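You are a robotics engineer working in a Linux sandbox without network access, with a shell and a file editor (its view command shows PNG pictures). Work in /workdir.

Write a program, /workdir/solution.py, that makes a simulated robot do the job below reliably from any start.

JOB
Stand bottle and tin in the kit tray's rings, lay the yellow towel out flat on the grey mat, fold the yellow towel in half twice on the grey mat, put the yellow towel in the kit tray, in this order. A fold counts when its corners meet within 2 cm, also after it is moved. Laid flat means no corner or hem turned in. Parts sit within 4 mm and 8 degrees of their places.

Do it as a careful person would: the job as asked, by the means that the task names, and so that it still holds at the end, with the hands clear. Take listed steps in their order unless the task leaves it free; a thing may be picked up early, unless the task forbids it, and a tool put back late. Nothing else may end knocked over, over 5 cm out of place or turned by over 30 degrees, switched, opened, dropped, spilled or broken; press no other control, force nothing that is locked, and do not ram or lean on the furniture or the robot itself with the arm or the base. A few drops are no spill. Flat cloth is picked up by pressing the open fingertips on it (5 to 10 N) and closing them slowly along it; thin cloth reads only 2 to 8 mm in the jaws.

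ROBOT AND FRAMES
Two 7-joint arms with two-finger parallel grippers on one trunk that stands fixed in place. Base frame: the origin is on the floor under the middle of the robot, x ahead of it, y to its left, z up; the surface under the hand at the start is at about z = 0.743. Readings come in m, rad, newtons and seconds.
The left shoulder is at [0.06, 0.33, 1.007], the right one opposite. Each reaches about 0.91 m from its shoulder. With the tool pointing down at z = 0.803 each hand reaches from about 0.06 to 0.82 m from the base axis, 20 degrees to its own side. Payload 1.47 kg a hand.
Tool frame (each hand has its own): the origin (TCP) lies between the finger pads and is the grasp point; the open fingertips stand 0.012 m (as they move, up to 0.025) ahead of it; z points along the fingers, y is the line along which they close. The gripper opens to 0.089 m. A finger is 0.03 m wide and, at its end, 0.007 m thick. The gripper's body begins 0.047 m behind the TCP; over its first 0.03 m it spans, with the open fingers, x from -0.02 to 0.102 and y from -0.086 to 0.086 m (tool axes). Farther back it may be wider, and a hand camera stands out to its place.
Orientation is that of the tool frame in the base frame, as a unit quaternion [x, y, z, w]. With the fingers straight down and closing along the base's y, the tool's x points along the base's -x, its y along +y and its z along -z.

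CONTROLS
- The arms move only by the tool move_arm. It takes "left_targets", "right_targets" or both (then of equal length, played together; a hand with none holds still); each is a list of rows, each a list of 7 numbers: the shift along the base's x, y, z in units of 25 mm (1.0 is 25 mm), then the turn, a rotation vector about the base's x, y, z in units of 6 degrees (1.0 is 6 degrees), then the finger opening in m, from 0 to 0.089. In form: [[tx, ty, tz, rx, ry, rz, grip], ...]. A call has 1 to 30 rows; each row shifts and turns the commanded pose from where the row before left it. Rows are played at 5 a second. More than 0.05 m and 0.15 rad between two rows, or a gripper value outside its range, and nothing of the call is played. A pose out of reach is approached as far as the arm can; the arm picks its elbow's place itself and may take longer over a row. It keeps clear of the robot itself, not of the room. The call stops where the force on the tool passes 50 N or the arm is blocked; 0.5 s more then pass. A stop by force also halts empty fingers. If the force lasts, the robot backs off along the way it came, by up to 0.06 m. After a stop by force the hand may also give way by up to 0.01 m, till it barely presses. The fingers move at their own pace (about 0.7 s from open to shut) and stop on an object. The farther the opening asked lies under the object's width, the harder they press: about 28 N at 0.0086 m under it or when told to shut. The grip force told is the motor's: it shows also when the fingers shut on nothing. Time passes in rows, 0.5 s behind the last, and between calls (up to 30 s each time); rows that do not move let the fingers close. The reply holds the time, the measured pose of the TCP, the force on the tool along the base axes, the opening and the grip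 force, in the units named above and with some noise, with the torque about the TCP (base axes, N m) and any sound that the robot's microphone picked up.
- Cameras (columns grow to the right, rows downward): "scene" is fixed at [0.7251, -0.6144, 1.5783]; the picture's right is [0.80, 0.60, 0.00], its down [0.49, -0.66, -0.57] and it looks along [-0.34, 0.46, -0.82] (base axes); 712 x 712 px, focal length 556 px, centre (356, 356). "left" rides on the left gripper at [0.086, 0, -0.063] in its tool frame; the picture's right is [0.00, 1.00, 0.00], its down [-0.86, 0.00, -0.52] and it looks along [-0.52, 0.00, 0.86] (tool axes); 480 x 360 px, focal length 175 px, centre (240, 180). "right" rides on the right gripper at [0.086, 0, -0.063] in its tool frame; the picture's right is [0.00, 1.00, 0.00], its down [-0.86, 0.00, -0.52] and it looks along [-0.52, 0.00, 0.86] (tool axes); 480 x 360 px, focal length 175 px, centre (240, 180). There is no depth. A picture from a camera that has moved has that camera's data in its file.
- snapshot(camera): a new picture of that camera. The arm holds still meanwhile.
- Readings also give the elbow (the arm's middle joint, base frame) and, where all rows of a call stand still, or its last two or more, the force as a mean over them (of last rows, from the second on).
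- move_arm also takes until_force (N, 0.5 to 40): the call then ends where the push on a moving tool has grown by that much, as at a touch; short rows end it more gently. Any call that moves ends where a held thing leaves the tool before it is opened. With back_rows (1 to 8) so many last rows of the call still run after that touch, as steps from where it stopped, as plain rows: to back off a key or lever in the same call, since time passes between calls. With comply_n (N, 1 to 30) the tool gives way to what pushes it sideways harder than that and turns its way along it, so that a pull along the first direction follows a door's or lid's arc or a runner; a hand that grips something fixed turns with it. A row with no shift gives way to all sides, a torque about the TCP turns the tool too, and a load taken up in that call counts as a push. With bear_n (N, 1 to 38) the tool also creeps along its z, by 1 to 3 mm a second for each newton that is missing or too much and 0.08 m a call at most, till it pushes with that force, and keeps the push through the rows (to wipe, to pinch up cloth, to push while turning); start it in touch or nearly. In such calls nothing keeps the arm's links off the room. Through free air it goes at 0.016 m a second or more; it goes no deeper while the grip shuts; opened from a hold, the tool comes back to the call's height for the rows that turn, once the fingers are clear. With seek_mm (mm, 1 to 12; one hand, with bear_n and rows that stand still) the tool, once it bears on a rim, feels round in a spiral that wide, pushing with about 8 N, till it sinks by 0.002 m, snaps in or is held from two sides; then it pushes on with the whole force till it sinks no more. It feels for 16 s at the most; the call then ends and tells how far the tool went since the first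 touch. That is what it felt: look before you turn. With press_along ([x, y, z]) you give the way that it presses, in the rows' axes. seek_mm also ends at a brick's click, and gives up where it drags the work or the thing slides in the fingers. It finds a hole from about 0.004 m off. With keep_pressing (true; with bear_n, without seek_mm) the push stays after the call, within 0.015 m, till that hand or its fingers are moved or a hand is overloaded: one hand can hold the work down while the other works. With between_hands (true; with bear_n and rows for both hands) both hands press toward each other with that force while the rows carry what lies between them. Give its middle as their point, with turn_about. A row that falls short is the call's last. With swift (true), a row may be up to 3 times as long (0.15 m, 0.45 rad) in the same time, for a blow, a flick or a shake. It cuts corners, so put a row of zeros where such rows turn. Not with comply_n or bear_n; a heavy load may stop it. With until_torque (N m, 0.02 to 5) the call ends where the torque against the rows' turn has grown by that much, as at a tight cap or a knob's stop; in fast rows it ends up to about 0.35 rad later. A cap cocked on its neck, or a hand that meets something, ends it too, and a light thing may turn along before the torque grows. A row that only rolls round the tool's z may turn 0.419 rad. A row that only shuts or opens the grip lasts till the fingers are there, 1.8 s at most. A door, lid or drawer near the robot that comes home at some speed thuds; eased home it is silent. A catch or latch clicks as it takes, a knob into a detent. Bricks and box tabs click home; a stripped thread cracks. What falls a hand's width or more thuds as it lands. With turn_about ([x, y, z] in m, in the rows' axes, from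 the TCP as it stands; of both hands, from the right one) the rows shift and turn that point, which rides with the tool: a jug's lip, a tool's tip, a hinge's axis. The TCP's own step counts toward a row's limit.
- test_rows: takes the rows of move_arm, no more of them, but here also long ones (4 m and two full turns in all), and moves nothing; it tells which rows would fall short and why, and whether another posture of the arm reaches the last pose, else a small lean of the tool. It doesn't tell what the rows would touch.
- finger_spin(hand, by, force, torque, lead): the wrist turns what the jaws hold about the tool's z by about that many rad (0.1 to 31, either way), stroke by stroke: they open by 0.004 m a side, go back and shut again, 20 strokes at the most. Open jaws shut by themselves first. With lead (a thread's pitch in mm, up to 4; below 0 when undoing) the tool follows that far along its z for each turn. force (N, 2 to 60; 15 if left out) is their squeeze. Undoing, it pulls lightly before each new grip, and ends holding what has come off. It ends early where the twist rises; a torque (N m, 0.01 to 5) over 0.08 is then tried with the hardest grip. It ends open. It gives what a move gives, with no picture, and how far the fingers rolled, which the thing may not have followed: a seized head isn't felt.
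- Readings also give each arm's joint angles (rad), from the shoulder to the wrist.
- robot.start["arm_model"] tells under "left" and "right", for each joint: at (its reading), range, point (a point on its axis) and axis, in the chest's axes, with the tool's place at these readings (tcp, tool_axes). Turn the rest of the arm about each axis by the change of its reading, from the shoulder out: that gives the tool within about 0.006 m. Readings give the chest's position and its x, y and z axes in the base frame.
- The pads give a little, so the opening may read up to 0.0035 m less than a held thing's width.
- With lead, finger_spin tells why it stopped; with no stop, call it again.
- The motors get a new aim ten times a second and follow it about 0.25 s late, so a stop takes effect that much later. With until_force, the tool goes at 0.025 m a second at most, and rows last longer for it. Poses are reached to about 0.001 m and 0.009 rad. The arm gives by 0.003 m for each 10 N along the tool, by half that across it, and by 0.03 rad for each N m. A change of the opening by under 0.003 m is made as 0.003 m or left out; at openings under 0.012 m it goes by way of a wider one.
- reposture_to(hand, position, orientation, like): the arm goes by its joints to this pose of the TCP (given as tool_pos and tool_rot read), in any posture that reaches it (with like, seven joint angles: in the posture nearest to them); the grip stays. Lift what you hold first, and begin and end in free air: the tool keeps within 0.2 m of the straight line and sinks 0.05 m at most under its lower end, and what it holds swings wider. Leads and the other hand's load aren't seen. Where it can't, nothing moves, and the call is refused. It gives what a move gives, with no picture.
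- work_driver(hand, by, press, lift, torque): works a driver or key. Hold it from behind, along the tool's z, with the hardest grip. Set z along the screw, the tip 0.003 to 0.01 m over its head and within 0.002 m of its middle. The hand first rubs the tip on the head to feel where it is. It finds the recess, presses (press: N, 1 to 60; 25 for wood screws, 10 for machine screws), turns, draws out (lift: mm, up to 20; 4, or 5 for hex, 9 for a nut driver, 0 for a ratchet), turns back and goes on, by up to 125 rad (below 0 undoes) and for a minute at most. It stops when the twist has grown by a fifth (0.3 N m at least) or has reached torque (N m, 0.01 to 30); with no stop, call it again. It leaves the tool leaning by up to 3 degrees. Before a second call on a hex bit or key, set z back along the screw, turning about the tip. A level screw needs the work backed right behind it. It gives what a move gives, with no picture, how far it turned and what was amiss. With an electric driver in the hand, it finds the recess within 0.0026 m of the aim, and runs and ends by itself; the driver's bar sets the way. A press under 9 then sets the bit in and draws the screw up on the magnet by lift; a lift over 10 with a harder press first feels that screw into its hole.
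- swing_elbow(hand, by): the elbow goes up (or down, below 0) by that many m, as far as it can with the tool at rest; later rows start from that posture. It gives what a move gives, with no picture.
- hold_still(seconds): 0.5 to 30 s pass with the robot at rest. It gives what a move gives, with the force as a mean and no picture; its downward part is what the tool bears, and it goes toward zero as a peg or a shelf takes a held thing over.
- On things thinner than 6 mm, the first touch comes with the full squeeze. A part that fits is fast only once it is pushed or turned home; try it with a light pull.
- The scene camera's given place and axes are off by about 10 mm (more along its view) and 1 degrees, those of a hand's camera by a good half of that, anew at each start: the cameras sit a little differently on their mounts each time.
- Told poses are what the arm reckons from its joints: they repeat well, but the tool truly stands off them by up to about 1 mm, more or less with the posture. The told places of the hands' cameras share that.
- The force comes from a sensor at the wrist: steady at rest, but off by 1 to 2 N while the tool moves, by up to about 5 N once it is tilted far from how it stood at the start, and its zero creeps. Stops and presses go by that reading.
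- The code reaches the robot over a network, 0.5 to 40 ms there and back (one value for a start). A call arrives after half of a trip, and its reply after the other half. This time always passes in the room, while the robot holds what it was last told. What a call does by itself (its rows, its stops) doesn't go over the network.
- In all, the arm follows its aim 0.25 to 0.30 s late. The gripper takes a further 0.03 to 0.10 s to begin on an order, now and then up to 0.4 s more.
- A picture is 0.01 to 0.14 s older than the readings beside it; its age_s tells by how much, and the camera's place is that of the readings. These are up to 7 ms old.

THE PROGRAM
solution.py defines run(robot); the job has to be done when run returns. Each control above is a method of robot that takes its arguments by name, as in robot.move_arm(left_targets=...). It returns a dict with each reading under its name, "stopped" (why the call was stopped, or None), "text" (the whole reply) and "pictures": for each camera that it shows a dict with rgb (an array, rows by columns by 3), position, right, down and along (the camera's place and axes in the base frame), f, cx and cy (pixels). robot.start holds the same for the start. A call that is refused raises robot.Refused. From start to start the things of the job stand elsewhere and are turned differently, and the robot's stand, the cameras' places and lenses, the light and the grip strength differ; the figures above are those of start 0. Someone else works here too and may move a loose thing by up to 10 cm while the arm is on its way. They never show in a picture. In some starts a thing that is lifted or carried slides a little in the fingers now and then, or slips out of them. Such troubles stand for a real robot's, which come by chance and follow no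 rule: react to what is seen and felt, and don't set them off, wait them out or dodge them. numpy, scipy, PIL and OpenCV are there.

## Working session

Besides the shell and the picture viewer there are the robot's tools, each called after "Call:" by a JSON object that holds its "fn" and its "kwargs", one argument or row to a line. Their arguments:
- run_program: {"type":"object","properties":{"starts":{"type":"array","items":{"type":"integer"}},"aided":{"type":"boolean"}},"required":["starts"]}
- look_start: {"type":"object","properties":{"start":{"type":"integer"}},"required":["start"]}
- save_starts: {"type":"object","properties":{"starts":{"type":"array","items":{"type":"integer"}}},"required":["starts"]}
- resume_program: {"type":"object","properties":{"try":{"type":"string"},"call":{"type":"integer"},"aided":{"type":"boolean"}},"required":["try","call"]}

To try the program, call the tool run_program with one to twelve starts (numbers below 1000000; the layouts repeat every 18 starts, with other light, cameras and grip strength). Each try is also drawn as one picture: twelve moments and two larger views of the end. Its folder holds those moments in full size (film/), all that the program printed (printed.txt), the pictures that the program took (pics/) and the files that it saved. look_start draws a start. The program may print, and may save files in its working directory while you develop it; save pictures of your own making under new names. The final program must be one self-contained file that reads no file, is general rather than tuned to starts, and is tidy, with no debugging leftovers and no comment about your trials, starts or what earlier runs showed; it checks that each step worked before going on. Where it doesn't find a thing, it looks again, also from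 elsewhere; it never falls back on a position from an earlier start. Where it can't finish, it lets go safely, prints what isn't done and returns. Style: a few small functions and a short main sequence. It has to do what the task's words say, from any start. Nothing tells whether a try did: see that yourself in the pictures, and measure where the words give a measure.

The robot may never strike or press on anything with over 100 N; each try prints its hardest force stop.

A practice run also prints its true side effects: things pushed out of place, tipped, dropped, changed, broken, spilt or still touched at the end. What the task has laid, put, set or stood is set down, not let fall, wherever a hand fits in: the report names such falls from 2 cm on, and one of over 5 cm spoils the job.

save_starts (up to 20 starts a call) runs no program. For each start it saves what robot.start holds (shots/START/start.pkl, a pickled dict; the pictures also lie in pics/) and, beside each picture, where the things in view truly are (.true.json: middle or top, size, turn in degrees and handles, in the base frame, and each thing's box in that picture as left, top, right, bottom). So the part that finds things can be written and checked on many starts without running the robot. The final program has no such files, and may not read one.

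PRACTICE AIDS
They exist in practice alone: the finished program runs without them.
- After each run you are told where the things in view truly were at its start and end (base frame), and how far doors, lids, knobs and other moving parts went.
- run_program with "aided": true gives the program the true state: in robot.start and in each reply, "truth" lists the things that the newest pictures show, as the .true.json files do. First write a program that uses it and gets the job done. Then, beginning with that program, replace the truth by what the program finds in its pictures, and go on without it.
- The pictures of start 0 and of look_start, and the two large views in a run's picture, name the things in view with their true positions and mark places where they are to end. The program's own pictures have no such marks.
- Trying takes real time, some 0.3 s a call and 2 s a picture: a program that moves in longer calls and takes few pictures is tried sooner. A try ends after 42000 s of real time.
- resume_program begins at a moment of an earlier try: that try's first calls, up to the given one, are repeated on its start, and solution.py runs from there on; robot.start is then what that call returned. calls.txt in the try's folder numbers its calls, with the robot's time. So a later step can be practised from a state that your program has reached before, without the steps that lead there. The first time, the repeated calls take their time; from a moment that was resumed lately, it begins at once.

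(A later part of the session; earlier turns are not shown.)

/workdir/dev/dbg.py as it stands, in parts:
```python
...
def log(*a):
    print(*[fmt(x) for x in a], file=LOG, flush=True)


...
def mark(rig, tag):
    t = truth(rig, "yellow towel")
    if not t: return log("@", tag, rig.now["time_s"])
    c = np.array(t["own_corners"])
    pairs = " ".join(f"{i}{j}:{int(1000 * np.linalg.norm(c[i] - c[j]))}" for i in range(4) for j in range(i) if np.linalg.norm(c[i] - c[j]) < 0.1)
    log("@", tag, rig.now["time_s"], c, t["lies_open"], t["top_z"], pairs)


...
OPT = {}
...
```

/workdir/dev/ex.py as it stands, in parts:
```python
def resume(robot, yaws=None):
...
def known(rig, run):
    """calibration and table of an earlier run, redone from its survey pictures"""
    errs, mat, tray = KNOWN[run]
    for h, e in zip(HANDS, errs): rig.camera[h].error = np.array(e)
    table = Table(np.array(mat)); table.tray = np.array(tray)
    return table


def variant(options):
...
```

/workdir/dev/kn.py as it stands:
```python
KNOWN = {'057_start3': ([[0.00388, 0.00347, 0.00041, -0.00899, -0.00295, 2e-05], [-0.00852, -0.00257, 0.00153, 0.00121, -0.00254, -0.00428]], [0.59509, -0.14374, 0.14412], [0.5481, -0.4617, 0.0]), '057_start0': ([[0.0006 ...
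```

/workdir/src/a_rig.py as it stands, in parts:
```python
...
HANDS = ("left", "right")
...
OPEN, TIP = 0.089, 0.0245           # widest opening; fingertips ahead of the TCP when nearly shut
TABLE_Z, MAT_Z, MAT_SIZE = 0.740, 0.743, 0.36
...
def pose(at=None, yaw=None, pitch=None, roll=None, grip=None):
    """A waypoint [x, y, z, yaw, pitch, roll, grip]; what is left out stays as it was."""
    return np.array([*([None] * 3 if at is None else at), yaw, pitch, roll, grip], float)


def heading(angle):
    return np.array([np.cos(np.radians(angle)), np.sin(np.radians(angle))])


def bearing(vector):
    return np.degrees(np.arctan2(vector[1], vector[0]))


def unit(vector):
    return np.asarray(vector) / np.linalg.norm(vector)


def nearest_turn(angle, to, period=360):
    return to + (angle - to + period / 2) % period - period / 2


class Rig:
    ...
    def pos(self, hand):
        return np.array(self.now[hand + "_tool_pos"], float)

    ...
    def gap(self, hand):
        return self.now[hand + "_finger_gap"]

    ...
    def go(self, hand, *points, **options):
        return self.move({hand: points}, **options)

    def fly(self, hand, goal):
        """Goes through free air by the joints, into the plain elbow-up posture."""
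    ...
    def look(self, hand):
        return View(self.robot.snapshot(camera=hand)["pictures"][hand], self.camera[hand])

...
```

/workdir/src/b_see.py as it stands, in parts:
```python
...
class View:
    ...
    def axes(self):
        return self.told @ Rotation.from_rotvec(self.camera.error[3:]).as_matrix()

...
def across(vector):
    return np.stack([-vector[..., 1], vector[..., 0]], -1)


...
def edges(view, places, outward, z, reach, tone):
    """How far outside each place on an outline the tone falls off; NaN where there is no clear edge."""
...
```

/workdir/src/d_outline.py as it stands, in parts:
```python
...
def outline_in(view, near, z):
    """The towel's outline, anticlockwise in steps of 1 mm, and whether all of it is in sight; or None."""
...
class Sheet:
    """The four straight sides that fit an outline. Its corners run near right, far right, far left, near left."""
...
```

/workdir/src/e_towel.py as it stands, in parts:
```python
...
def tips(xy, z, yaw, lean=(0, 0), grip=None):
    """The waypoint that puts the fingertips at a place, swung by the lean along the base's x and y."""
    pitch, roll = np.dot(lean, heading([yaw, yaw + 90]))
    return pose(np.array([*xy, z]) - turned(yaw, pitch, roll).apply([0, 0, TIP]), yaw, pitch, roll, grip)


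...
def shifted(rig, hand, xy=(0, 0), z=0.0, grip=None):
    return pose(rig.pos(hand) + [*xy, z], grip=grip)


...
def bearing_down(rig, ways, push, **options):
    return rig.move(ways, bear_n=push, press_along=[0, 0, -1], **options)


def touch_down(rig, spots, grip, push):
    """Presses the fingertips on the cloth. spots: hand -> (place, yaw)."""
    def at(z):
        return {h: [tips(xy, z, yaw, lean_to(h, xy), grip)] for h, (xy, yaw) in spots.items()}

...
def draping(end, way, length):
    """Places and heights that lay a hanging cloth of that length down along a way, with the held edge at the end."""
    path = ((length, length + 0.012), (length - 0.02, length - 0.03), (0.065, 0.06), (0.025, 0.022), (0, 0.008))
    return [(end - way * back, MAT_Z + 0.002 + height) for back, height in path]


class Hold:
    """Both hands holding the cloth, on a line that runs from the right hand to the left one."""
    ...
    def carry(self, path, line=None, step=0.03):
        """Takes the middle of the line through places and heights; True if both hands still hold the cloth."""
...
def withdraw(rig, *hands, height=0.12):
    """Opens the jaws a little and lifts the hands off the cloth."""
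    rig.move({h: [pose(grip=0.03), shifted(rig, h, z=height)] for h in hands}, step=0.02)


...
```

```bash
cd /workdir && cat src/b_see.py src/c_things.py src/d_outline.py
```

```text
# ---------------------------------------------------------------- seeing

class Camera:
    """A hand's camera: its place on the tool, the error of its told pose, and what the open fingers hide."""

    def __init__(self, picture, tcp, rot):
        self.mount = rot.inv().apply(picture["position"] - tcp)
        self.error, self.tint = np.zeros(6), np.ones(3, np.float32)
        self.clear = np.ones(np.shape(picture["rgb"])[:2], np.uint8)
        finger = np.array([[x, y, z] for x in (-0.02, 0.02) for y, z in
                           ((0.036, 0.02), (0.060, 0.02), (0.072, -0.03), (0.03, -0.06), (0.09, -0.06))])
        body = np.array([[x, y, z] for x in (-0.02, 0.036) for y in (-0.09, 0.09) for z in (-0.047, -0.08)])
        for part in (finger, finger * [1, -1, 1], body):
            pixels = View(picture, self).pixels(tcp + rot.apply(part)).clip(-5000, 5000)
            cv2.fillConvexPoly(self.clear, cv2.convexHull(pixels.astype(np.int32)), 0)


class View:
    """One picture. The told camera pose is corrected by a shift and a turn in the camera's axes."""

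    def __init__(self, picture, camera):
        self.picture, self.camera = picture, camera
        self.told = np.array([picture[k] for k in ("right", "down", "along")], float).T
        self.f, self.centre = picture["f"], np.array([picture["cx"], picture["cy"]]) - 0.5

    @property
    def rgb(self):
        return np.asarray(self.picture["rgb"], np.float32) / self.camera.tint

    @property
    def eye(self):
        return self.picture["position"] + self.told @ self.camera.error[:3]

    @property
    def axes(self):
        return self.told @ Rotation.from_rotvec(self.camera.error[3:]).as_matrix()

    def pixels(self, points):
        local = (np.asarray(points) - self.eye) @ self.axes
        return local[..., :2] / np.maximum(local[..., 2:], 1e-6) * self.f + self.centre

    def rays(self, pixels):
        flat = (np.asarray(pixels, float) - self.centre) / self.f
        return np.concatenate([flat, np.ones_like(flat[..., :1])], -1) @ self.axes.T

    def ground(self, pixels, z):
        """Where the rays of these pixels meet the level z."""
        rays = self.rays(pixels)
        return (self.eye + rays * (z - self.eye[2]) / rays[..., 2:])[..., :2]

    def colours(self, xy, z):
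        """The colours seen at a 2-d array of places on the level z; NaN where they are out of sight."""
        pixels = self.pixels(at_height(xy, z)).clip(-9, 9999).astype(np.float32)
        image = np.where(self.camera.clear[..., None] > 0, self.rgb, np.float32("nan"))
        return cv2.remap(image, pixels, None, cv2.INTER_LINEAR, borderValue=(np.nan,) * 3)


class Plan:
    """A square grid on the table, in which pictures are redrawn as seen from straight above."""

    def __init__(self, centre, size, cell):
        self.cell, self.origin = cell, np.asarray(centre) - size / 2
        self.xy = self.origin + np.moveaxis(np.indices((int(size / cell),) * 2), 0, -1) * cell

    def parts(self, mask):
        """The places of each connected part of a mask, the largest first."""
        labels, count = ndimage.label(mask)
        order = np.argsort(-np.bincount(labels.ravel(), minlength=count + 1)[1:])
        return [self.xy[labels == 1 + i] for i in order[:8]]


def at_height(xy, z):
    xy = np.asarray(xy, float)
    return np.concatenate([xy, np.zeros_like(xy[..., :1]) + z], -1)


def across(vector):
    return np.stack([-vector[..., 1], vector[..., 0]], -1)


def table_colour(colours):
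    """The colour of the table, which is the brightest large grey surface."""
    seen = colours[np.isfinite(colours[..., 0])]
    grey = seen[seen.min(1) > 0.65 * seen.max(1)]
    level = grey.sum(1)
    low, high = np.percentile(level, [80, 95])
    return grey[(level >= low) & (level <= high)].mean(0)


def darkness(colours):
    return -colours.mean(-1)


def redness(colours):
    r, g, b = np.moveaxis(colours, -1, 0)
    return r - g - 2 * np.maximum(g - b, 0)


def blueness(colours):
    return colours[..., 2] - 1.25 * colours[..., 0]


def yellowness(colours):
    return colours[..., :2].min(-1) - colours[..., 2]


def has(tone, colours):
    return tone(colours) > 0.11 * (colours.sum(-1) + 60)


def edges(view, places, outward, z, reach, tone):
    """How far outside each place on an outline the tone falls off; NaN where there is no clear edge."""
    offsets = np.linspace(-1, 1, 41) * (reach + 0.003)
    colours = view.colours(places[:, None] + offsets[:, None] * outward[:, None], z)
    fall = -np.gradient(ndimage.gaussian_filter1d(tone(colours), 1.0, axis=1), axis=1)
    fall = np.nan_to_num(fall * np.isfinite(fall).all(1, keepdims=True))
    peak = fall.max(1)
    weight = np.maximum(fall - 0.5 * peak[:, None], 0) * (abs(offsets - offsets[fall.argmax(1), None]) < 0.006)
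    clear = peak > 0.4 * np.percentile(peak, 90)
    if tone is not yellowness:
        clear &= ~has(yellowness, colours).any(1)
    return np.where(clear, weight @ offsets / (weight.sum(1) + 1e-9), np.nan)


def find_mat(views):
    """The mat's rough middle and turn, as [x, y, angle]; takes the cameras' colour cast from the table."""
    plan = Plan([0.55, 0.0], 1.2, 0.004)
    mask = np.zeros(plan.xy.shape[:2], bool)
    for view in views:
        colours = view.colours(plan.xy, MAT_Z)
        table = table_colour(colours)
        view.camera.tint *= table / table.mean()
        r, g, b = np.moveaxis(colours / table, -1, 0)
        mask |= ndimage.binary_opening((g > 0.25) & (g < 0.7) & (b > 1.15 * r) & (b < 1.7 * r), iterations=3)
    for part in plan.parts(mask):
        centre, size, angle = cv2.minAreaRect(part.astype(np.float32))
        if np.abs(np.array(size) - MAT_SIZE).max() < 0.05:
            return np.array([*centre, nearest_turn(angle, 0, 90)])
    return None


def calibrate(views, mat):
    """Fits the mat's place and the cameras' errors to the mat's edges in all views; gives the mat's place."""
    cameras = list(dict.fromkeys(view.camera for view in views))
    likely = np.tile([0.006] * 3 + [0.01] * 3, len(cameras))

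    def misfit(guess, seen):
        for camera, error in zip(cameras, guess[3:].reshape(-1, 6)):
            camera.error = error
        gaps = [(view.ground(pixels, MAT_Z) - guess[:2]) @ heading(guess[2] + side) - MAT_SIZE / 2
                for view, side, pixels in seen]
        return np.concatenate([*gaps, 0.0005 * guess[3:] / likely]) * 1000

    guess = np.concatenate([mat, *[camera.error for camera in cameras]])
    for reach in (0.025, 0.010, 0.004):
        seen = []
        for side in (0, 90, 180, 270):
            out = heading(guess[2] + side)
            places = guess[:2] + MAT_SIZE * (out / 2 + np.linspace(-0.45, 0.45, 25)[:, None] * across(out))
            for view in views:
                if (view.eye[:2] - guess[:2]) @ out < MAT_SIZE / 2:
                    found = places + edges(view, places, out[None], MAT_Z, reach, darkness)[:, None] * out
                    seen.append((view, side, view.pixels(at_height(found[np.isfinite(found[:, 0])], MAT_Z))))
        guess = least_squares(misfit, guess, args=(seen,), loss="cauchy", f_scale=reach * 150,
                              x_scale=np.r_[0.01, 0.01, 1, likely]).x
    if np.median(np.abs(misfit(guess, seen))) > 1.0:
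        raise Trouble("the mat's edges do not agree between the pictures")
    return guess[:3]


def find_tray(view):
    """The tray's middle and turn, and the rough middles of its two rings."""
    plan = Plan(view.eye[:2], 0.7, 0.002)
    colours = view.colours(plan.xy, WALL_Z)
    shade = colours / table_colour(colours)
    dark = (shade.mean(-1) < 0.5) & (shade[..., 2] - shade[..., 0] < 0.07)
    dark = ndimage.binary_fill_holes(ndimage.binary_opening(dark, iterations=2))
    for body in plan.parts(cv2.morphologyEx(np.uint8(dark), cv2.MORPH_OPEN, np.ones((45, 45)))):
        centre, size, angle = cv2.minAreaRect(body.astype(np.float32))
        beyond = np.abs((plan.xy - centre) @ heading([angle, angle + 90])).max(-1) - TRAY_SIZE / 2
        blobs = plan.parts(ndimage.binary_opening(dark & (beyond > 0.012), iterations=5))
        rings = [blob.mean(0) for blob in blobs if 0.0012 < len(blob) * plan.cell ** 2 < 0.005
                 and np.linalg.norm(blob.mean(0) - centre) < 0.2]
        if np.abs(np.array(size) - TRAY_SIZE).max() < 0.03 and len(rings) == 2:
            return np.array([*centre, nearest_turn(angle, 0, 90)]), rings
    return None


def fit_round(view, outline, place, tone, foot=TABLE_Z):
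    """Fits an upright round shape, given as (radius, height) pairs, to the edges in a view.
    Gives its place and the share of its outline that is seen to fit."""
    spokes = heading(np.arange(0, 360, 6)).T
    shape = np.concatenate([at_height(radius * spokes, foot + height) for radius, height in outline])
    level = shape[:, 2].mean()
    for reach in (0.012, 0.005, 0.002):
        cast = view.ground(view.pixels(shape + [*place, 0]), level)
        offsets = edges(view, cast[np.argmax(spokes @ cast.T, 1)], spokes, level, reach, tone) * 1000
        found = np.isfinite(offsets)
        if found.sum() < 20:
            return place, 0.0
        fit = least_squares(lambda shift: spokes[found] @ shift - offsets[found], np.zeros(2),
                            loss="cauchy", f_scale=reach * 200)
        place = place + fit.x / 1000
    return place, np.sum(np.abs(fit.fun) < 1.0) / len(spokes)


def find_thing(view, thing, foot=TABLE_Z):
    """Where the bottle or the tin stands upright, from the blobs of its colour; or None."""
    labels, count = ndimage.label(has(thing.tone, view.rgb))
    sizes = np.bincount(labels.ravel(), minlength=count + 1)[1:]
    fits = [(None, 0.41)]
    for label in [1 + i for i in np.argsort(-sizes)[:6] if sizes[i] > 30]:
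        blob = np.argwhere(labels == label)[:, ::-1]
        middle = (blob.min(0) + blob.max(0)) / 2
        if unit(view.rays(middle))[2] < -0.45:
            place = view.ground(middle, foot + np.mean(thing.outline, 0)[1])
            fits.append(fit_round(view, thing.outline, place, thing.tone, foot))
    return max(fits, key=lambda fit: fit[1])[0]


Thing = namedtuple("Thing", "name width height hold tone outline ring")
BOTTLE = Thing("bottle", 0.044, 0.122, 0.074, redness, ((0.021, 0.077), (0.021, 0.092), (0.018, 0.1)), ((0.026, 0.0), (0.026, 0.039)))
TIN = Thing("tin", 0.055, 0.040, 0.030, blueness, ((0.027, 0.002), (0.027, 0.039)), ((0.0325, 0.0), (0.0325, 0.016)))


# ---------------------------------------------------------------- the table

class Table:
    """Where the mat and the tray are. Places on the mat are given ahead of and left of its middle."""

    def __init__(self, mat):
        self.middle, self.turn = mat[:2], mat[2]
        self.axes = heading([self.turn, self.turn + 90])
        self.tray, self.rings = None, {}

    def at(self, ahead, left):
        return self.middle + self.axes @ [ahead, left]

    def local(self, xy):
        return (np.asarray(xy) - self.middle) @ self.axes

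    def floor(self, xy):
        return MAT_Z if np.abs(self.local(xy)).max() < MAT_SIZE / 2 else TABLE_Z


def survey(rig):
    """Finds the mat, and uses its edges to correct the poses of both hands' cameras."""
    for x, y in ((0.56, 0.25), (0.48, 0.2), (0.66, 0.2)):
        views = [rig.look_from(h, [x, y * SIDE[h], 1.17], -30) for h in HANDS]
        mat = find_mat(views)
        if mat is not None:
            break
    else:
        raise Trouble("the mat was not found")
    for hand, other in (HANDS, HANDS[::-1]):
        rig.park(other)
        side = SIDE[hand]
        views.append(rig.look_from(hand, [mat[0] - 0.03, mat[1] + 0.04 * side, 1.10], -20))
        for yaw in (90, 180, 270):
            rig.go(hand, pose([mat[0], mat[1] + 0.05 * side, 0.92], yaw * side, 0))
            views.append(rig.look(hand))
    return Table(calibrate(views, mat))


def locate_tray(rig, table):
    """Finds the tray, and tells its rings apart by their width."""
    for ahead, left in ((-0.01, -0.3), (0.07, -0.3), (-0.07, -0.38), (0.0, -0.2)):
        view = rig.look_from("right", [*table.at(ahead, left), 1.13])
        found = find_tray(view)
        if found:
            table.tray, rings = found
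            rings.sort(key=lambda ring: fit_round(view, TIN.ring, ring, darkness)[1]
                       - fit_round(view, BOTTLE.ring, ring, darkness)[1])
            table.rings = {BOTTLE: rings[0], TIN: rings[1]}
            log("tray", table.tray, rings, [[fit_round(view, t.ring, r, darkness)[1] for t in (BOTTLE, TIN)] for r in rings])
            return
    raise Trouble("the tray was not found")


# ---------------------------------------------------------------- bottle and tin

def distance(hand, xy):
    return np.linalg.norm(np.asarray(xy) - SHOULDER[hand][:2])


def lean_for(hand, *places):
    """The pitch that the hand needs to reach all these places."""
    far = max(distance(hand, xy) for xy in places)
    return -np.interp(far, [0.68, 0.75, 0.80, 0.84, 0.87], [0, 15, 30, 45, 62])


def holding(hand, thing, xy, foot, pitch, grip=None):
    """The waypoint at which the hand holds the thing with its foot at that place and height."""
    yaw = 180 * SIDE[hand] + (bearing(xy - SHOULDER[hand][:2]) if pitch < -1 else 0)
    tcp = np.array([*xy, foot + thing.hold]) - turned(yaw, pitch).apply([0, 0, 0.012])
    return pose(tcp, yaw, pitch, 0, grip)


def search(rig, table, thing, hand, near=None):
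    """Looks for a standing thing, first where it is expected, then all over the table."""
    side = SIDE[hand]
    eyes = [(0.68, 0.22 * side), (0.78, 0.2 * side), (0.66, 0.42 * side), (0.55, 0.0), (0.42, 0.3 * side)]
    for eye in ([] if near is None else [near]) + eyes:
        view = rig.look_from(hand, [*eye, 1.14], -30)
        place = find_thing(view, thing)
        if place is not None:
            return place, view
    return None, view


def pick(rig, table, hand, thing, place, goal):
    """Takes the thing from about that place, leaning as far as is needed there and at the goal.
    Gives its true place, or None if it is not in the hand."""
    for _ in range(4):
        floor, pitch = table.floor(place), lean_for(hand, place, goal)
        above = holding(hand, thing, place, floor + 0.08, pitch, OPEN)
        rig.fly(hand, rig.eye_pose(hand, [*place, 1.0], above[3], pitch))
        seen = find_thing(rig.look(hand), thing, floor)
        log("pick", hand, thing.name, place, seen, pitch)
        if seen is None:
            return None
        shift, place = np.linalg.norm(seen - place), seen
        if shift > 0.015:
            continue
        rig.go(hand, holding(hand, thing, place, floor + 0.08, pitch))
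        again = find_thing(rig.look(hand), thing, floor)
        log("  again", again, true_place(rig, thing))
        if again is not None and np.linalg.norm(again - place) < 0.006:
            rig.go(hand, holding(hand, thing, place, floor + 0.03, pitch), step=0.02)
            if rig.go(hand, holding(hand, thing, place, floor, pitch), until_force=8):
                rig.go(hand, pose(grip=thing.width + 0.008), pose(grip=thing.width - 0.013), pose())
                log("  gripped", rig.gap(hand), rig.now[hand + "_finger_force"], true_place(rig, thing))
                if holds(rig, hand, thing):
                    return place, pitch
            rig.go(hand, pose(grip=OPEN))
        rig.rise(hand)
    return None


def holds(rig, hand, thing):
    return abs(rig.gap(hand) - thing.width) < 0.0045 and rig.now[hand + "_finger_force"] > 8


def set_down(rig, hand, thing, xy, floor, pitch):
    """Lowers the held thing till it bears; gives how far above the floor its foot then seems to be."""
    target = holding(hand, thing, xy, floor, pitch)
    rig.go(hand, target - [0, 0, 0.005, 0, 0, 0, 0], until_force=4, step=0.004)
    log("  set down", rig.pos(hand) - target[:3], rig.force(hand), true_place(rig, thing))
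    return rig.pos(hand)[2] - target[2]


def let_go(rig, hand, thing):
    rig.go(hand, pose(grip=thing.width + 0.012), pose(), pose(rig.pos(hand) + [0, 0, 0.07]), step=0.02)
    rig.go(hand, pose([None, None, 0.96], grip=OPEN))


def detour(hand, start, goal, obstacles):
    """A place to pass on the way that keeps clear of the obstacles, and the clearance then left."""
    grid = Plan((start + goal) / 2, 0.6, 0.03).xy.reshape(-1, 2)
    vias = np.array([xy for xy in grid if distance(hand, xy) <= max(distance(hand, start), distance(hand, goal))])
    shares = np.linspace(0.1, 1, 10)[:, None]
    ways = np.concatenate([end + shares * (vias[:, None] - end) for end in (start, goal)], 1)
    room = KDTree(obstacles).query(ways)[0].min(1)
    length = np.linalg.norm(vias - start, axis=1) + np.linalg.norm(vias - goal, axis=1)
    best = np.argmin(length + 20 * np.maximum(0.06 - room, 0))
    return vias[best], room[best]


def obstacles_in(view, thing):
    """Places taken up by the towel and by the other of the two things."""
    plan = Plan([0.6, 0.15], 0.9, 0.01)
    places = [plan.xy[has(yellowness, view.colours(plan.xy, 0.75))], [[9.0, 9.0]]]
    other = TIN if thing is BOTTLE else BOTTLE
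    place = find_thing(view, other)
    if place is not None:
        margin = other.width / 2 + (0.06 if other is BOTTLE else 0)
        places += [place + margin * heading(np.arange(0, 360, 20)).T, [place]]
    return np.concatenate(places)


def bring(rig, table, thing, spot):
    """The left hand brings a thing to a spot on the mat, where the right hand reaches it."""
    place = None
    for _ in range(4):
        place, view = search(rig, table, thing, "left", place)
        if place is None:
            break
        if np.linalg.norm(place - spot) < 0.03:
            return
        taken = pick(rig, table, "left", thing, place, spot)
        if taken:
            place, pitch = taken
            via, room = detour("left", place, spot, obstacles_in(view, thing))
            foot = MAT_Z + (0.018 if room > 0.035 else 0.044)
            log("  via", via, room)
            rig.go("left", *[holding("left", thing, xy, foot, pitch) for xy in (place, via, spot)], step=0.025)
            if holds(rig, "left", thing):
                set_down(rig, "left", thing, spot, MAT_Z, pitch)
                let_go(rig, "left", thing)
                return
            log("  LOST", true_place(rig, thing))
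            place = rig.pos("left")[:2]
            let_go(rig, "left", thing)
    raise Trouble(f"the {thing.name} could not be brought to the mat")


def insert(rig, table, thing, place):
    """Carries the held thing over the tray, looks at its ring and lowers it in; True if it is seated."""
    ring, rim = table.rings[thing], TABLE_Z + thing.ring[1][1]
    foot = max(rim, WALL_Z) + 0.010
    beside = ring - turned(-180).apply(rig.camera["right"].mount)[:2]
    rig.go("right", *[holding("right", thing, xy, foot, 0) for xy in (place, beside)], step=0.025)
    if not holds(rig, "right", thing):
        return False
    ring, share = fit_round(rig.look("right"), thing.ring, ring, darkness)
    log("ring", ring, share, true_place(rig, thing), rig.pos("right"))
    table.rings[thing] = ring
    rig.go("right", holding("right", thing, ring, foot, 0), step=0.02)
    for _ in range(5):
        rig.go("right", holding("right", thing, ring, rim + 0.005, 0), pose(), pose(), step=0.01)
        free = np.array(rig.now["right_ft_torque"])
        if set_down(rig, "right", thing, ring, TRAY_Z, 0) < 0.007:
            return True
        rig.go("right", pose(), pose())
        tilt = (np.array(rig.now["right_ft_torque"]) - free)[:2]
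        log("  RIM", tilt, rig.force("right"), ring, tray_truth(rig))
        rig.go("right", holding("right", thing, ring, rim + 0.005, 0))
        ring = ring - 0.002 * unit(across(tilt))
    return False


def seated(rig, table, thing):
    ring = table.rings[thing]
    rig.go("right", rig.eye_pose("right", [*ring, 1.0], -180, 0))
    place = find_thing(rig.look("right"), thing, TRAY_Z)
    log("seated?", place, ring, true_place(rig, thing))
    return place is not None and np.linalg.norm(place - ring) < 0.004


def stand_in_rings(rig, table):
    """The tall bottle is moved out of the way first and put in last, so that it is never in the hand's way."""
    spots = {BOTTLE: table.at(-0.08, -0.03), TIN: table.at(0.09, 0.03)}
    rig.park("right")
    for thing in (BOTTLE, TIN):
        bring(rig, table, thing, spots[thing])
    rig.park("left")
    locate_tray(rig, table)
    for thing in (TIN, BOTTLE):
        place = spots[thing]
        for _ in range(4):
            taken = pick(rig, table, "right", thing, place, place)
            if taken:
                insert(rig, table, thing, taken[0])
                let_go(rig, "right", thing)
                if seated(rig, table, thing):
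                    break
            place, _ = search(rig, table, thing, "right", place)
            if place is None:
                raise Trouble(f"the {thing.name} is lost")
        else:
            raise Trouble(f"the {thing.name} is not in its ring")


# ---------------------------------------------------------------- the towel's outline

TOWEL = 0.294
Corner = namedtuple("Corner", "xy run arms doubt")


def outline_in(view, near, z):
    """The towel's outline, anticlockwise in steps of 1 mm, and whether all of it is in sight; or None."""
    plan = Plan(near, 0.8, 0.001)
    colours = view.colours(plan.xy, z)
    mask = cv2.morphologyEx(np.uint8(has(yellowness, colours * [1.04, 1.04, 0.96])), cv2.MORPH_CLOSE, np.ones((3, 3)))
    rims = cv2.findContours(mask, cv2.RETR_EXTERNAL, cv2.CHAIN_APPROX_NONE)[0]
    rim = max(rims, key=cv2.contourArea, default=None)
    if rim is None or cv2.contourArea(rim) < 1500:
        return None, False
    cells = tuple(rim[:, 0, ::-1].T)
    whole = np.mean(ndimage.binary_dilation(np.isnan(colours[..., 0]), iterations=3, border_value=1)[cells]) < 0.005
    line = ndimage.gaussian_filter1d(plan.xy[cells], 1.5, axis=0, mode="wrap")
    run = np.cumsum(np.linalg.norm(line - np.roll(line, 1, 0), axis=1))
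    line = np.stack([np.interp(np.arange(0, run[-1], 0.001), run, part, period=run[-1]) for part in line.T], 1)
    return line[::1 if cv2.contourArea(np.float32(line), True) > 0 else -1], whole


def corners_of(view, line, z):
    """The pointed places of an outline. A true corner is square, has straight hems and lies smooth."""
    back, on = np.roll(line, 22, 0) - line, np.roll(line, -22, 0) - line
    angle, corners = (bearing(back.T) - bearing(on.T)) % 360, []
    for i in np.flatnonzero((angle < 145) & (angle == ndimage.minimum_filter1d(angle, 31, mode="wrap"))):
        hems = [line[(i + way * np.arange(5, 36)) % len(line)] for way in (1, -1)]
        arms = np.array([unit(hem[16:26].mean(0) - hem[:8].mean(0)) for hem in hems])
        bend = max(np.ptp(hem @ across(arm)) for hem, arm in zip(hems, arms))
        wedge = line[i] + np.moveaxis(np.mgrid[0.006:0.035:0.002, 0.006:0.035:0.002], 0, -1) @ arms
        shade = view.colours(wedge, z)[..., :2].sum(-1)
        rough = np.nan_to_num(np.std(shade) / np.mean(shade), nan=0.2)
        corners.append(Corner(line[i], i * 0.001, arms, abs(angle[i] - 95) / 12 + bend / 0.003 + rough / 0.08))
    return corners


class Sheet:
    """The four straight sides that fit an outline. Its corners run near right, far right, far left, near left."""

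    def __init__(self, line):
        centre, _, angle = cv2.minAreaRect(np.float32(line))
        axes = heading(nearest_turn(angle, 0, 90) + np.array([0, 90]))
        local = (line - centre) @ axes
        half, sides = np.abs(local).max(0), []
        for k, sign in ((0, -1), (1, -1), (0, 1), (1, 1)):
            spots = np.linspace(-0.8, 0.8, 33) * half[1 - k]
            reach = [(sign * local[abs(local[:, 1 - k] - spot) < 0.002, k]).max() for spot in spots]
            slope, offset = siegelslopes(reach, spots)
            sides.append([*(np.eye(2)[k] * sign - np.eye(2)[1 - k] * slope), offset])
        pairs = np.stack([sides, np.roll(sides, -1, 0)], 1)
        self.line = line
        self.corners = centre + np.linalg.solve(pairs[..., :2], pairs[..., 2:])[..., 0] @ axes.T
        self.middle = self.corners.mean(0)
        self.near, self.right, self.far, self.left = (self.corners + np.roll(self.corners, 1, 0)) / 2
        self.size = np.linalg.norm([self.far - self.near, self.left - self.right], axis=1)
        border = np.concatenate(np.linspace(self.corners, np.roll(self.corners, 1, 0), 60))
        self.flaw = max(KDTree(line).query(border)[0].max(), KDTree(border).query(line)[0].max())


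def see_towel(rig, table, near, z=MAT_Z + 0.001, height=0.40):
    """Looks down on the towel, first where it is expected and then all over the table. Gives the view and outline."""
    places = [near] + [table.at(*place) for place in ((0, 0), (-0.05, 0.3), (-0.05, -0.3), (0.1, 0.45), (0.15, 0.15))]
    for place in places:
        for _ in range(3):
            hand = "left" if table.local(place)[1] > -0.04 else "right"
            rig.park(OTHER[hand])
            view = rig.look_from(hand, [place[0] - 0.02, place[1], z + height], -15)
            line, whole = outline_in(view, place, z)
            if line is None:
                break
            if whole:
                return view, line
            place, height = (line.min(0) + line.max(0)) / 2, min(height + 0.05, 0.48)
        else:
            return view, line
    raise Trouble("the towel was not found")
```

```bash
cd /workdir && ls . dev tries 2>/dev/null | head -200; cat dev/mk.sh dev/mx.sh dev/lg.sh; cat dev/y3.py 2>/dev/null
```

```text
.:
__pycache__
dev
pics
runs
shots
solution.py
src
start0

dev:
base.py
data.py
dbg.py
e1.py
e10.py
e11.py
e2.py
e3.py
e4.py
e5.py
e6.py
e7.py
e8.py
e9.py
env.py
ex.py
kn.py
known.py
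last.py
last.sh
lg.sh
looks.py
m1.py
m2.py
m3.py
mk.sh
mx.sh
old_e_towel.py
s1.py
sheet.py
t_things.py
x1.py
x10.py
x11.py
x12.py
x13.py
x14.py
x15.py
x16.py
x17.py
x18.py
x19.py
x2.py
x20.py
x21.py
x22.py
x3.py
x4.py
x5.py
x6.py
x7.py
x8.py
x9.py
xa.py
y1.py
y2.py
y3.py
zoom.py
#!/bin/bash
cd /workdir; cat src/[a-y]_*.py dev/dbg.py dev/$1.py > solution.py; python3 -m py_compile solution.py; date
#!/bin/bash
cd /workdir; (cat src/[a-y]_*.py dev/dbg.py dev/ex.py dev/kn.py; echo "STAMP = $(date +%s)"; cat dev/$1.py) > solution.py; python3 -m py_compile solution.py; date
#!/bin/bash
# compact log of a run dir (default: last)
d=${1:-$(ls -d /workdir/runs/* | tail -1)}
sed -E 's/^@ ([a-zA-Z]+) ([0-9.]+) \[\[.*\]\]/@\1 \2/' $d/log.txt | tr '\n' '|' | sed 's/|@seen/\n@seen/g; s/|=====/\n=====/g'; echo
def fold_slide(rig, table, sheet):
    O = OPT
    way = across(unit(sheet.near - sheet.far))
    line, place = nearest_turn(bearing(-way), 90), sheet.right - 0.012 * way
    def L(xy, z, lean, grip=None): return tips(xy, z, line + 180, lean * way, grip)
    def R(xy, z, lean): return tips(xy, z, line - 360, -lean * way)
    rig.fly("left", L(sheet.left - 0.06 * way, 0.86, 10, OPEN))
    rig.fly("right", tips(place, 0.88, line - 360, grip=0.04))
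    pinch(rig, {"right": (place, line - 360)}, O["g"])
    mark(rig, "pinched")
    a = place + O["pull1"] * way
    rig.go("right", R(place, O["up"], 0), R(a, O["up"], O["sr"]), step=0.01, turn=4)
    b = a - O["d0"] * way
    rig.go("left", L(b - 0.03 * way, 0.82, O["sl"], 0.04), L(b, 0.80, O["sl"]), step=0.025)
    mark(rig, "arched"); rig.look("left")
    rig.go("left", L(b, O["z"], O["sl"]), *[pose(grip=g) for g in np.linspace(0.04, O["gap"], 4)[1:]], step=0.016)
    mark(rig, "closed"); rig.look("left")
    a = a + O["pull2"] * way
    rig.move({"left": [L(a - O["d1"] * way, O["z"], 8)], "right": [R(a, O["up"], 8)]}, step=0.008)
    mark(rig, "slid"); rig.look("left")
    rig.go("left", pose(grip=0), pose())
    log("clamp", rig.gap("left"), rig.gap("right"))
    hold = Hold(rig, 8)
    path = draping(table.at(0.02, -0.03), table.axes[:, 0], 0.155)
    hold.carry([(hold.middle, 0.83), (hold.middle, path[0][1])])
    hold.carry(path[:1], table.turn + 90)
    mark(rig, "hanging"); rig.look("left")
    hold.carry(path[1:], step=0.025)
    withdraw(rig, *HANDS)


def run(robot):
    variant([dict(g=0.04, pull1=0.0, up=0.753, sr=14, sl=20, d0=0.055, z=0.757, gap=0.014, pull2=0.03, d1=0.118)])
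    rig = resume(robot); table = known(rig, "057_start3")
    sheet = Sheet(outline_in(rig.look("left"), table.middle, MAT_Z + 0.003)[0])
    fold_slide(rig, table, sheet)
    mark(rig, "RESULT")
    rig.go("left", pose(rig.pos("left") + [0, -0.04, 0.02], grip=OPEN)); rig.look("left")
```

```bash
cd /workdir && cat dev/dbg.py dev/ex.py dev/m3.py; head -c 1500 dev/kn.py; echo; cat dev/known.py; ls runs | tail -30; cat dev/x10.py; cat dev/x18.py; nproc
```

```text
LOG = open("log.txt", "w")


def fmt(a):
    if isinstance(a, str): return a
    if isinstance(a, (list, tuple)): return "[" + " ".join(fmt(x) for x in a) + "]"
    if isinstance(a, np.ndarray): return fmt(a.tolist())
    if isinstance(a, (float, np.floating)): return f"{a:.4f}".rstrip("0").replace("0.", ".") if abs(a) < 1 else f"{a:.3f}".rstrip("0") if abs(a) < 2 else f"{a:.1f}"
    return str(a)


def log(*a):
    print(*[fmt(x) for x in a], file=LOG, flush=True)


def note(rig):
    s = rig.now
    for l in s["text"].split("\n"):
        if "out of reach" in l: log("   !!", s["time_s"], l[:10], l[l.find(": row"):][:130])
    if s["stopped"] and "as much as was asked" not in s["stopped"]: log("   !! stop", s["time_s"], s["stopped"][:150])


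def truth(rig, name):
    if "truth" not in rig.robot.start: return None
    for cam in ("scene", "right", "left"):
        for t in rig.robot.snapshot(camera=cam).get("truth", []):
            if name in t["name"]: return t


def true_place(rig, thing):
    ts = [t for t in rig.now.get("truth", []) if thing.name in t["name"]]
    t = truth(rig, thing.name)
    return t and ["true", t["centre"][:2], t["foot_top_z"][0], t["tilt"]]


def show(rig, tag="", hands=HANDS):
    s = rig.now
    log(tag, "t", s["time_s"], *[f"| {h[0]} {fmt(s[h+'_tool_pos'])} F{fmt(s[h+'_wrist_force'])} gap {s[h+'_finger_gap']} {s[h+'_finger_force']}" for h in hands])


def mark(rig, tag):
    t = truth(rig, "yellow towel")
    if not t: return log("@", tag, rig.now["time_s"])
    c = np.array(t["own_corners"])
    pairs = " ".join(f"{i}{j}:{int(1000 * np.linalg.norm(c[i] - c[j]))}" for i in range(4) for j in range(i) if np.linalg.norm(c[i] - c[j]) < 0.1)
    log("@", tag, rig.now["time_s"], c, t["lies_open"], t["top_z"], pairs)


def pick_options(robot, **choices):
    rng = np.random.default_rng(int(abs(robot.start["left_tool_pos"][0] * 1e4 + robot.start["right_tool_pos"][1] * 1e7)) + SALT)
    for k, v in choices.items():
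        o = v[rng.integers(len(v))]
        OPT.update(o if isinstance(o, dict) else {k: o})
    log("OPT", OPT)


OPT = {}
SALT = 0


def tray_truth(rig):
    t = truth(rig, "kit tray")
    return t and [t.get("top", t.get("centre")), t.get("yaw")]


def resume(robot, yaws=None):
    s = dict(robot.hold_still(seconds=0.5))
    s["pictures"] = {h: robot.snapshot(camera=h)["pictures"][h] for h in HANDS}
    s["truth"] = []
    robot.start = s
    rig = Rig(robot)
    for h in HANDS:
        rig.yaw[h] = np.degrees(s[h + "_joint angles"][6]) * SIDE[h] + 180 * SIDE[h]
        rig.grip[h] = min(OPEN, rig.gap(h)) if rig.gap(h) > 0.012 else 0.0
    return rig


def corners(rig, tag=""):
    t = truth(rig, "yellow towel")
    c = np.array(t["own_corners"])
    pairs = {f"{i}{j}": int(1000 * np.linalg.norm(c[i] - c[j])) for i in range(4) for j in range(i) if np.linalg.norm(c[i] - c[j]) < 0.1}
    print(tag, fmt(c), t["lies_open"], t["top_z"], pairs)
    return c


def say(rig, tag="", hands=HANDS):
    s = rig.now
    print(tag, "t", s["time_s"], *[f"| {h[0]} {fmt(s[h+'_tool_pos'])} F{fmt(s[h+'_wrist_force'])} gap {s[h+'_finger_gap']} {s[h+'_finger_force']}" for h in hands])


def tip_pose(xy, z, yaw, pitch=0.0, grip=None, roll=0.0):
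    return pose(np.array([*xy, z]) - turned(yaw, pitch, roll).apply([0, 0, TIP]), yaw, pitch, roll, grip)


def still(rig, grips, **options):
    rig.now = rig.robot.move_arm(**{h + "_targets": [[0] * 6 + [float(g)] for g in gs] for h, gs in grips.items()}, **options)
    for h, gs in grips.items():
        rig.grip[h] = gs[-1]


def up(dx=0, dy=0, dz=0):
    return np.array([dx, dy, dz, 0, 0, 0, 0.0])


def known0(rig):
    rig.camera["left"].error = np.array([.0019, .0042, .0016, .0007, .0027, .0004])
    rig.camera["right"].error = np.array([.0064, .0008, .0125, .0071, -.0017, .009])


def known(rig, run):
    """calibration and table of an earlier run, redone from its survey pictures"""
    errs, mat, tray = KNOWN[run]
    for h, e in zip(HANDS, errs): rig.camera[h].error = np.array(e)
    table = Table(np.array(mat)); table.tray = np.array(tray)
    return table


def variant(options):
    import os, time
    for k in range(99):
        try:
            os.close(os.open(f"/tmp/variant_{STAMP}_{k}", os.O_CREAT | os.O_EXCL)); break
        except FileExistsError: pass
    OPT.update(options[0]); OPT.update(options[k % len(options)])
    log("OPT", k, options[k % len(options)], time.strftime("%H:%M:%S"))
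def run(robot):
    rig = Rig(robot)
    pick_options(robot, bite=[0.02])
    try:
        table = survey(rig)
        log("mat", table.middle, table.turn, tray_truth(rig))
        try:
            stand_in_rings(rig, table)
        except Trouble as e:
            log("TROUBLE", e); print("TROUBLE", e)
            rig.park("right")
            if table.tray is None:
                rig.park("left"); locate_tray(rig, table)
        log("===== spread")
        sheet = spread(rig, table, table.at(-0.05, 0.3))
        for step, near in ((fold_across, (-0.05, 0)), (fold_along, (-0.02, 0.02)), (drag_to_tray, (-0.047, -0.318))):
            log("=====", step.__name__)
            step(rig, table, sheet)
            sheet = Sheet(see_towel(rig, table, table.at(*near), MAT_Z + 0.004, 0.3)[1])
            mark(rig, "RESULT")
            log("sheet", sheet.corners, sheet.size, sheet.flaw)
    except Trouble as e:
        print("TROUBLE", e)
KNOWN = {'057_start3': ([[0.00388, 0.00347, 0.00041, -0.00899, -0.00295, 2e-05], [-0.00852, -0.00257, 0.00153, 0.00121, -0.00254, -0.00428]], [0.59509, -0.14374, 0.14412], [0.5481, -0.4617, 0.0]), '057_start0': ([[0.00069, 0.0043, 0.002, 0.00079, 0.00484, 0.00099], [0.00622, 0.00082, 0.01262, 0.00667, -0.00205, 0.00811]], [0.39552, -0.09478, 0.11822], [0.3485, -0.4128, 0.0]), '057_start7': ([[0.00741, -0.0018, -0.00345, -0.00837, -0.00856, 0.00603], [0.00035, 0.00171, -0.00047, 0.00194, -0.00421, -0.0011]], [0.49456, 0.00391, 0.07701], [0.4476, -0.3141, 0.0]), '057_start9': ([[-0.00446, 0.00252, -0.00486, 0.00412, -0.00432, -0.00033], [0.00103, -0.00068, -0.0051, 0.0057, -0.00068, 0.01207]], [0.49457, 0.05591, 0.00948], [0.4476, -0.2621, 0.0])}

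"""known.py runs... : writes dev/kn.py with calibration of runs"""
import sys,re
exec(open('/workdir/dev/env.py').read())
try: exec(open('/workdir/dev/kn.py').read())
except Exception: KNOWN={}
for run in sys.argv[1:]:
    d=f'/workdir/runs/{run}'; i=int(run.split('start')[1])
    s=pickle.load(open(f'/workdir/shots/{i%18}/start.pkl','rb'))
    S={h:pics(d,h) for h in HANDS}
    C={h:Camera(S[h][0],np.array(s[h+'_tool_pos']),Rotation.from_quat(s[h+'_tool_rot'])) for h in HANDS}
    V={h:[View(p,C[h]) for p in S[h][1:6]] for h in HANDS}
    m=calibrate(V['left']+V['right'],find_mat([V[h][0] for h in HANDS]))
    KNOWN[run]=([C[h].error.round(5).tolist() for h in HANDS],m.round(5).tolist(),[round(float(m[0])-.047,4),round(float(m[1])-.318,4),0.0])
    print(run,KNOWN[run][1])
open('/workdir/dev/kn.py','w').write('KNOWN = '+repr(KNOWN)+'\n')
049_start0
050_start0
051_start0
052_start0
053_start0
054_start0
055_start0
055_start2
055_start3
055_start7
056_start0
056_start1
056_start2
056_start3
056_start4
056_start6
056_start7
056_start9
057_start0
057_start1
057_start2
057_start3
057_start4
057_start6
057_start7
057_start9
058_start3
059_start3
060_start3
061_start3
def run(robot):
    rig = resume(robot); known0(rig)
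    y = -0.0925; xe = 0.3257; xs = 0.470
    xr = xs - 0.012
    rig.go("left", tip_pose([xe - 0.03, y], 0.78, 0, 20, OPEN))
    for dx in (0.0, 0.02, 0.04):
        rig.go("right", tip_pose([xr + dx, y], 0.746 + 0.005, -180, -10, 0), step=0.01, turn=4)
        c = corners(rig); v = rig.look("left")
    xr += dx; y = c[:, 1].mean()
    xl = xr - 0.128
    rig.go("right", tip_pose([xr, y], 0.746 + 0.005, -180, 3, 0), step=0.01, turn=4); corners(rig)
    L = tip_pose([xl, y], 0.752, 0, 10, 0.05)
    rig.go("left", L + up(dz=0.04), L, step=0.016); rig.look("left")
    still(rig, {"left": [0.04, 0.03, 0.02, 0.013, 0, 0]})
    say(rig, "shut"); corners(rig); rig.look("left")
    def both(dy, dz):
        return tip_pose([xl, y + dy], 0.746 + dz, 0, 10, 0), tip_pose([xr, y + dy], 0.746 + dz, -180, 3, 0)
    def path(ps): return dict(zip(HANDS, zip(*[both(*p) for p in ps])))
    rig.move(path(((0, 0.03), (0, 0.08), (0.03, 0.157), (0.06, 0.157))), step=0.03)
    say(rig, "up"); corners(rig); rig.look("left")
    rig.move(path(((0.04, 0.13), (-0.04, 0.062), (-0.08, 0.022), (-0.105, 0.009))), step=0.025)
    say(rig, "down"); corners(rig)
    still(rig, {h: [0.03] for h in HANDS})
    rig.move({h: [pose(rig.pos(h) + [-0.01 * SIDE[h], -0.01, 0.03]), pose(rig.pos(h) + [-0.04 * SIDE[h], -0.01, 0.1])] for h in HANDS})
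    rig.go("left", pose([0.3, 0.25, 0.95]))
    rig.go("right", pose([0.42, y - 0.05, 0.87], -180, -10, 0, OPEN))
    corners(rig, "end"); rig.look("right")
def run(robot):
    rig = resume(robot); known0(rig)
    x, bite, z, roll, opening = PARAM
    rig.go("left", pose([None, None, 0.86]), pose([0.27, 0.1, 0.9]))
    rig.fly("right", tip_pose([0.41, -0.21], 0.86, -180, 0, OPEN))
    v = rig.look("right")
    ys = -0.21 - np.nanmedian(edges(v, np.c_[x + np.linspace(-0.01, 0.01, 5), np.full(5, -0.21)], np.array([[0, -1.0]]), 0.75, 0.025, yellowness))
    print("spine", ys); corners(rig, "before")
    r = max((roll, -roll), key=lambda r: turned(-180, 0, r).apply([0, 0, 1])[1])
    def at(g, rr, dz=0.0, dy=0.0):
        # the inner fingertip stays at (ys + bite, z)
        side = turned(-180, 0, rr).apply([0, 1, 0]); side = side * np.sign(side[1])
        c = np.array([x, ys + bite + dy, z + dz]) - side * g / 2
        c[2] = max(c[2], 0.7445 + dz + (g / 2 + 0.007) * abs(side[2]))
        return tip_pose(c[:2], c[2], -180, 0, g, rr)
    rig.go("right", at(opening, r, 0.04, -0.01), at(opening, r, 0, -0.005), at(opening, r), step=0.012); rig.look("right"); say(rig, "down", ["right"])
    rig.go("right", *[at(g, r) for g in (opening - 0.006, 0.013, 0.0)], pose(), pose()); say(rig, "reshut", ["right"]); corners(rig); rig.look("right")
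    rig.go("right", at(0, r, 0.02, -0.005), at(0, 0, 0.05, -0.03), step=0.02); Q = rig.state("right")
    tip = Q[:2]
    goal = np.array([0.348 + x - 0.432, -0.413 - 0.05]) - tip
    rig.go("right", Q + up(goal[0] * 0.8, goal[1] * 0.6, 0.0), step=0.02)
    corners(rig, "over"); rig.look("right")
    rig.go("right", Q + up(goal[0], goal[1] + 0.02, -0.005), Q + up(goal[0], goal[1] - 0.01, -0.03), Q + up(goal[0], goal[1] - 0.02, -0.044), step=0.02)
    still(rig, {"right": [0.03]})
    rig.go("right", pose(rig.pos("right") + [0, -0.005, 0.03]), pose([0.37, -0.413, 0.89], -180, -10, 0, OPEN))
    corners(rig, "end"); rig.look("right")
2
```

View /workdir/start0/pics/000_scene.png

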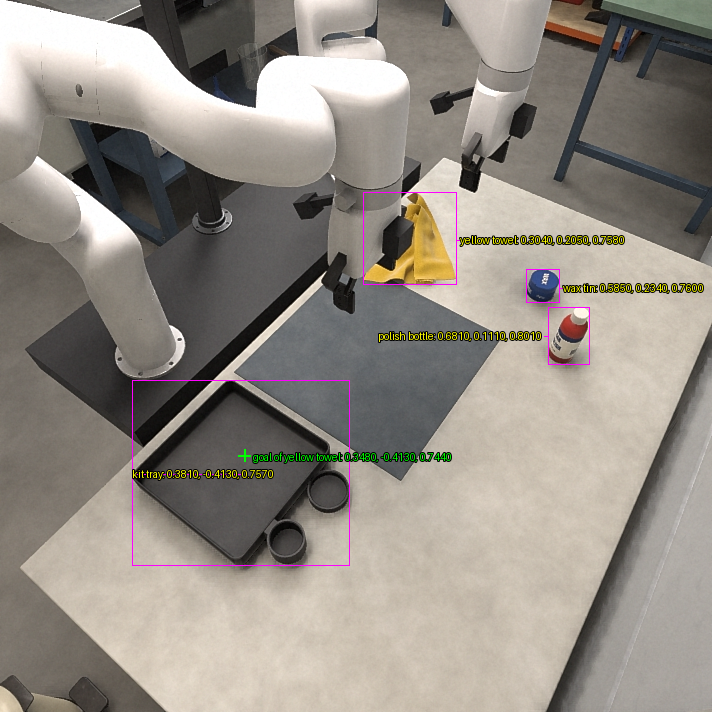

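```bash
cd /workdir && cat > dev/y4.py <<'EOF'
def fold_strip(rig, table, sheet):
    O = OPT
    way = across(unit(sheet.near - sheet.far))
    line, spine = nearest_turn(bearing(-way), 90), sheet.right - O["sp"] * way
    out, up = 0.015 * heading(O["lean"])
    def L(corner, z, grip=None): return tips(corner + out * way, z + up, line + 180, O["lean"] * way, grip)
    rig.fly("left", L(sheet.left - 0.01 * way, 0.80, 0.04))
    rig.fly("right", tips(spine, 0.88, line - 360, grip=0.04))
    def hem_seen():
        places = sheet.left + np.linspace(-0.01, 0.01, 5)[:, None] * across(way)
        return np.nanmedian(edges(rig.look("left"), places, -way[None], MAT_Z + 0.002, 0.01, yellowness))
    before = hem_seen()
    touch_down(rig, {"right": (spine, line - 360)}, 0.04, 4)
    bearing_down(rig, {"right": [shifted(rig, "right", O["drag"] * way)]}, 4, step=0.004)
    after = hem_seen()
    log("hem", before, after); mark(rig, "dragged")
    corner = sheet.left + (O["inset"] - after) * way
    rig.go("left", L(corner, 0.755), step=0.02)
    rig.go("left", L(corner, 0.740), until_force=4, step=0.004)
    log("left down", rig.pos("left") - L(corner, MAT_Z)[:3]); rig.look("left")
    bearing_down(rig, {h: [pose()] * 3 + [pose(grip=g) for g in (0.031, 0.022, 0.013, 0, 0)] for h in HANDS}, 7)
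    log("pinch", rig.gap("left"), rig.gap("right")); mark(rig, "pinched"); rig.look("left")
    hold = Hold(rig, 10)
    path = draping(table.at(0.02, -0.03), table.axes[:, 0], 0.155)
    hold.carry([(hold.middle, 0.83), (hold.middle, path[0][1])])
    hold.carry(path[:1], table.turn + 90)
    log("gaps", rig.gap("left"), rig.gap("right")); mark(rig, "hanging"); rig.look("left")
    hold.carry(path[1:], step=0.025)
    withdraw(rig, *HANDS)


def run(robot):
    variant([dict(sp=0.018, lean=25, drag=0.010, inset=0.003)])
    rig = resume(robot); table = known(rig, "057_start3")
    sheet = Sheet(outline_in(rig.look("left"), table.middle, MAT_Z + 0.003)[0])
    log(sheet.corners, sheet.size); mark(rig, "before")
    fold_strip(rig, table, sheet)
    mark(rig, "RESULT")
    rig.go("left", pose(rig.pos("left") + [0, -0.04, 0.02], grip=OPEN)); rig.look("left")
EOF
dev/mx.sh y4; cat dev/last.py
```

```text
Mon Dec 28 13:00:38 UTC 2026
"""last.py runs hand n cols width [x0 y0 x1 y1]"""
import sys,glob,os
from PIL import Image, ImageDraw
runs=sys.argv[1].split(','); hand=sys.argv[2]; n,cols,w=map(int,sys.argv[3:6]); box=tuple(map(int,sys.argv[6:10])) or (0,0,480,360)
fs=[]
for r in runs:
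    for d in sorted(glob.glob(f'/workdir/runs/{r}*')):
        fs+=sorted([f for f in glob.glob(d+f'/pics/*_{hand}.png') if 'scene' not in f],key=lambda f:int(os.path.basename(f).split('_')[0]))[-n:]
h=w*(box[3]-box[1])//(box[2]-box[0])
S=Image.new("RGB",(cols*w,h*((len(fs)+cols-1)//cols)))
for i,f in enumerate(fs):
    S.paste(Image.open(f).crop(box).resize((w,h),Image.BICUBIC),((i%cols)*w,(i//cols)*h))
    ImageDraw.Draw(S).text(((i%cols)*w+3,(i//cols)*h+3),f.split('/')[-3]+' '+os.path.basename(f),fill=(255,0,255))
if os.path.exists('/tmp/a.png'): os.remove('/tmp/a.png')
S.save('/tmp/a.png')
```

Call:
{"fn": "resume_program", "kwargs": {
  "try": "060_start3",
  "call": 264,
  "aided": true
}}

```text
start 3: the program ran to its end; ended at 377 s after 31 calls; force stops 0; side effects: none; picture: runs/062_start3/film.png
truly, at the start (base frame, m): polish bottle middle [0.846, -0.016, 0.801], turned 137.0 degrees; wax tin middle [0.715, 0.279, 0.76], turned -62.0 degrees; yellow towel middle [0.551, 0.187, 0.758], its own corners [[0.512, 0.303, 0.741], [0.544, 0.19, 0.741], [0.454, 0.096, 0.741], [0.655, 0.164, 0.741]], 31% lying open; grey mat top [0.595, -0.145, 0.743], turned -90.0 degrees; kit tray top [0.548, -0.463, 0.744], turned -90.0 degrees; kit tray middle [0.581, -0.463, 0.757], turned -90.0 degrees
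truly, at the end (base frame, m): polish bottle middle [0.694, -0.504, 0.805], turned 120.0 degrees; wax tin middle [0.693, -0.402, 0.764], turned -93.0 degrees; yellow towel middle [0.565, -0.152, 0.754], its own corners [[0.492, -0.057, 0.744], [0.487, -0.111, 0.744], [0.694, -0.124, 0.745], [0.49, -0.078, 0.744]], 27% lying open; grey mat top [0.595, -0.145, 0.743], turned -90.0 degrees; kit tray top [0.548, -0.461, 0.744], turned -89.0 degrees; kit tray middle [0.58, -0.46, 0.757], turned -89.0 degrees
```

```bash
cd /workdir; cat runs/062_start3/log.txt; python3 dev/last.py 062 left 12 4 400
```

```text
OPT 0 {'sp': 0.018, 'lean': 25, 'drag': 0.01, 'inset': 0.003} 13:00:53
[[.4363 -.2457] [.7336 -.2457] [.7378 -.0957] [.4332 -.0957]] [.301 .1499]
@ before 343.6 [[.435 -.102 .745] [.442 -.101 .744] [.738 -.102 .746] [.732 -.097 .747]] .52 .756 10:7 32:7
hem -.0022 -.0018
@ dragged 356.8 [[.439 -.102 .745] [.442 -.101 .744] [.738 -.102 .746] [.731 -.1 .747]] .5 .752 10:3 32:7
left down [.0004 -.0006 .0026]
pinch .0032 .008
@ pinched 367.1 [[.455 -.104 .746] [.441 -.104 .745] [.738 -.107 .746] [.717 -.1 .746]] .47 .783 10:14 32:22
   !! stop 368.8 stopped in row 6 (right hand): the held thing left the tool; the commanded pose is now the measured one
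gaps .002 .
@ hanging 370.5 [[.429 -.052 .792] [.475 -.117 .745] [.694 -.124 .748] [.44 -.063 .783]] .21 .921 10:92 30:17 31:74
@ RESULT 375.6 [[.492 -.057 .744] [.487 -.111 .744] [.694 -.124 .745] [.49 -.078 .744]] .27 .791 10:54 30:21 31:33
```

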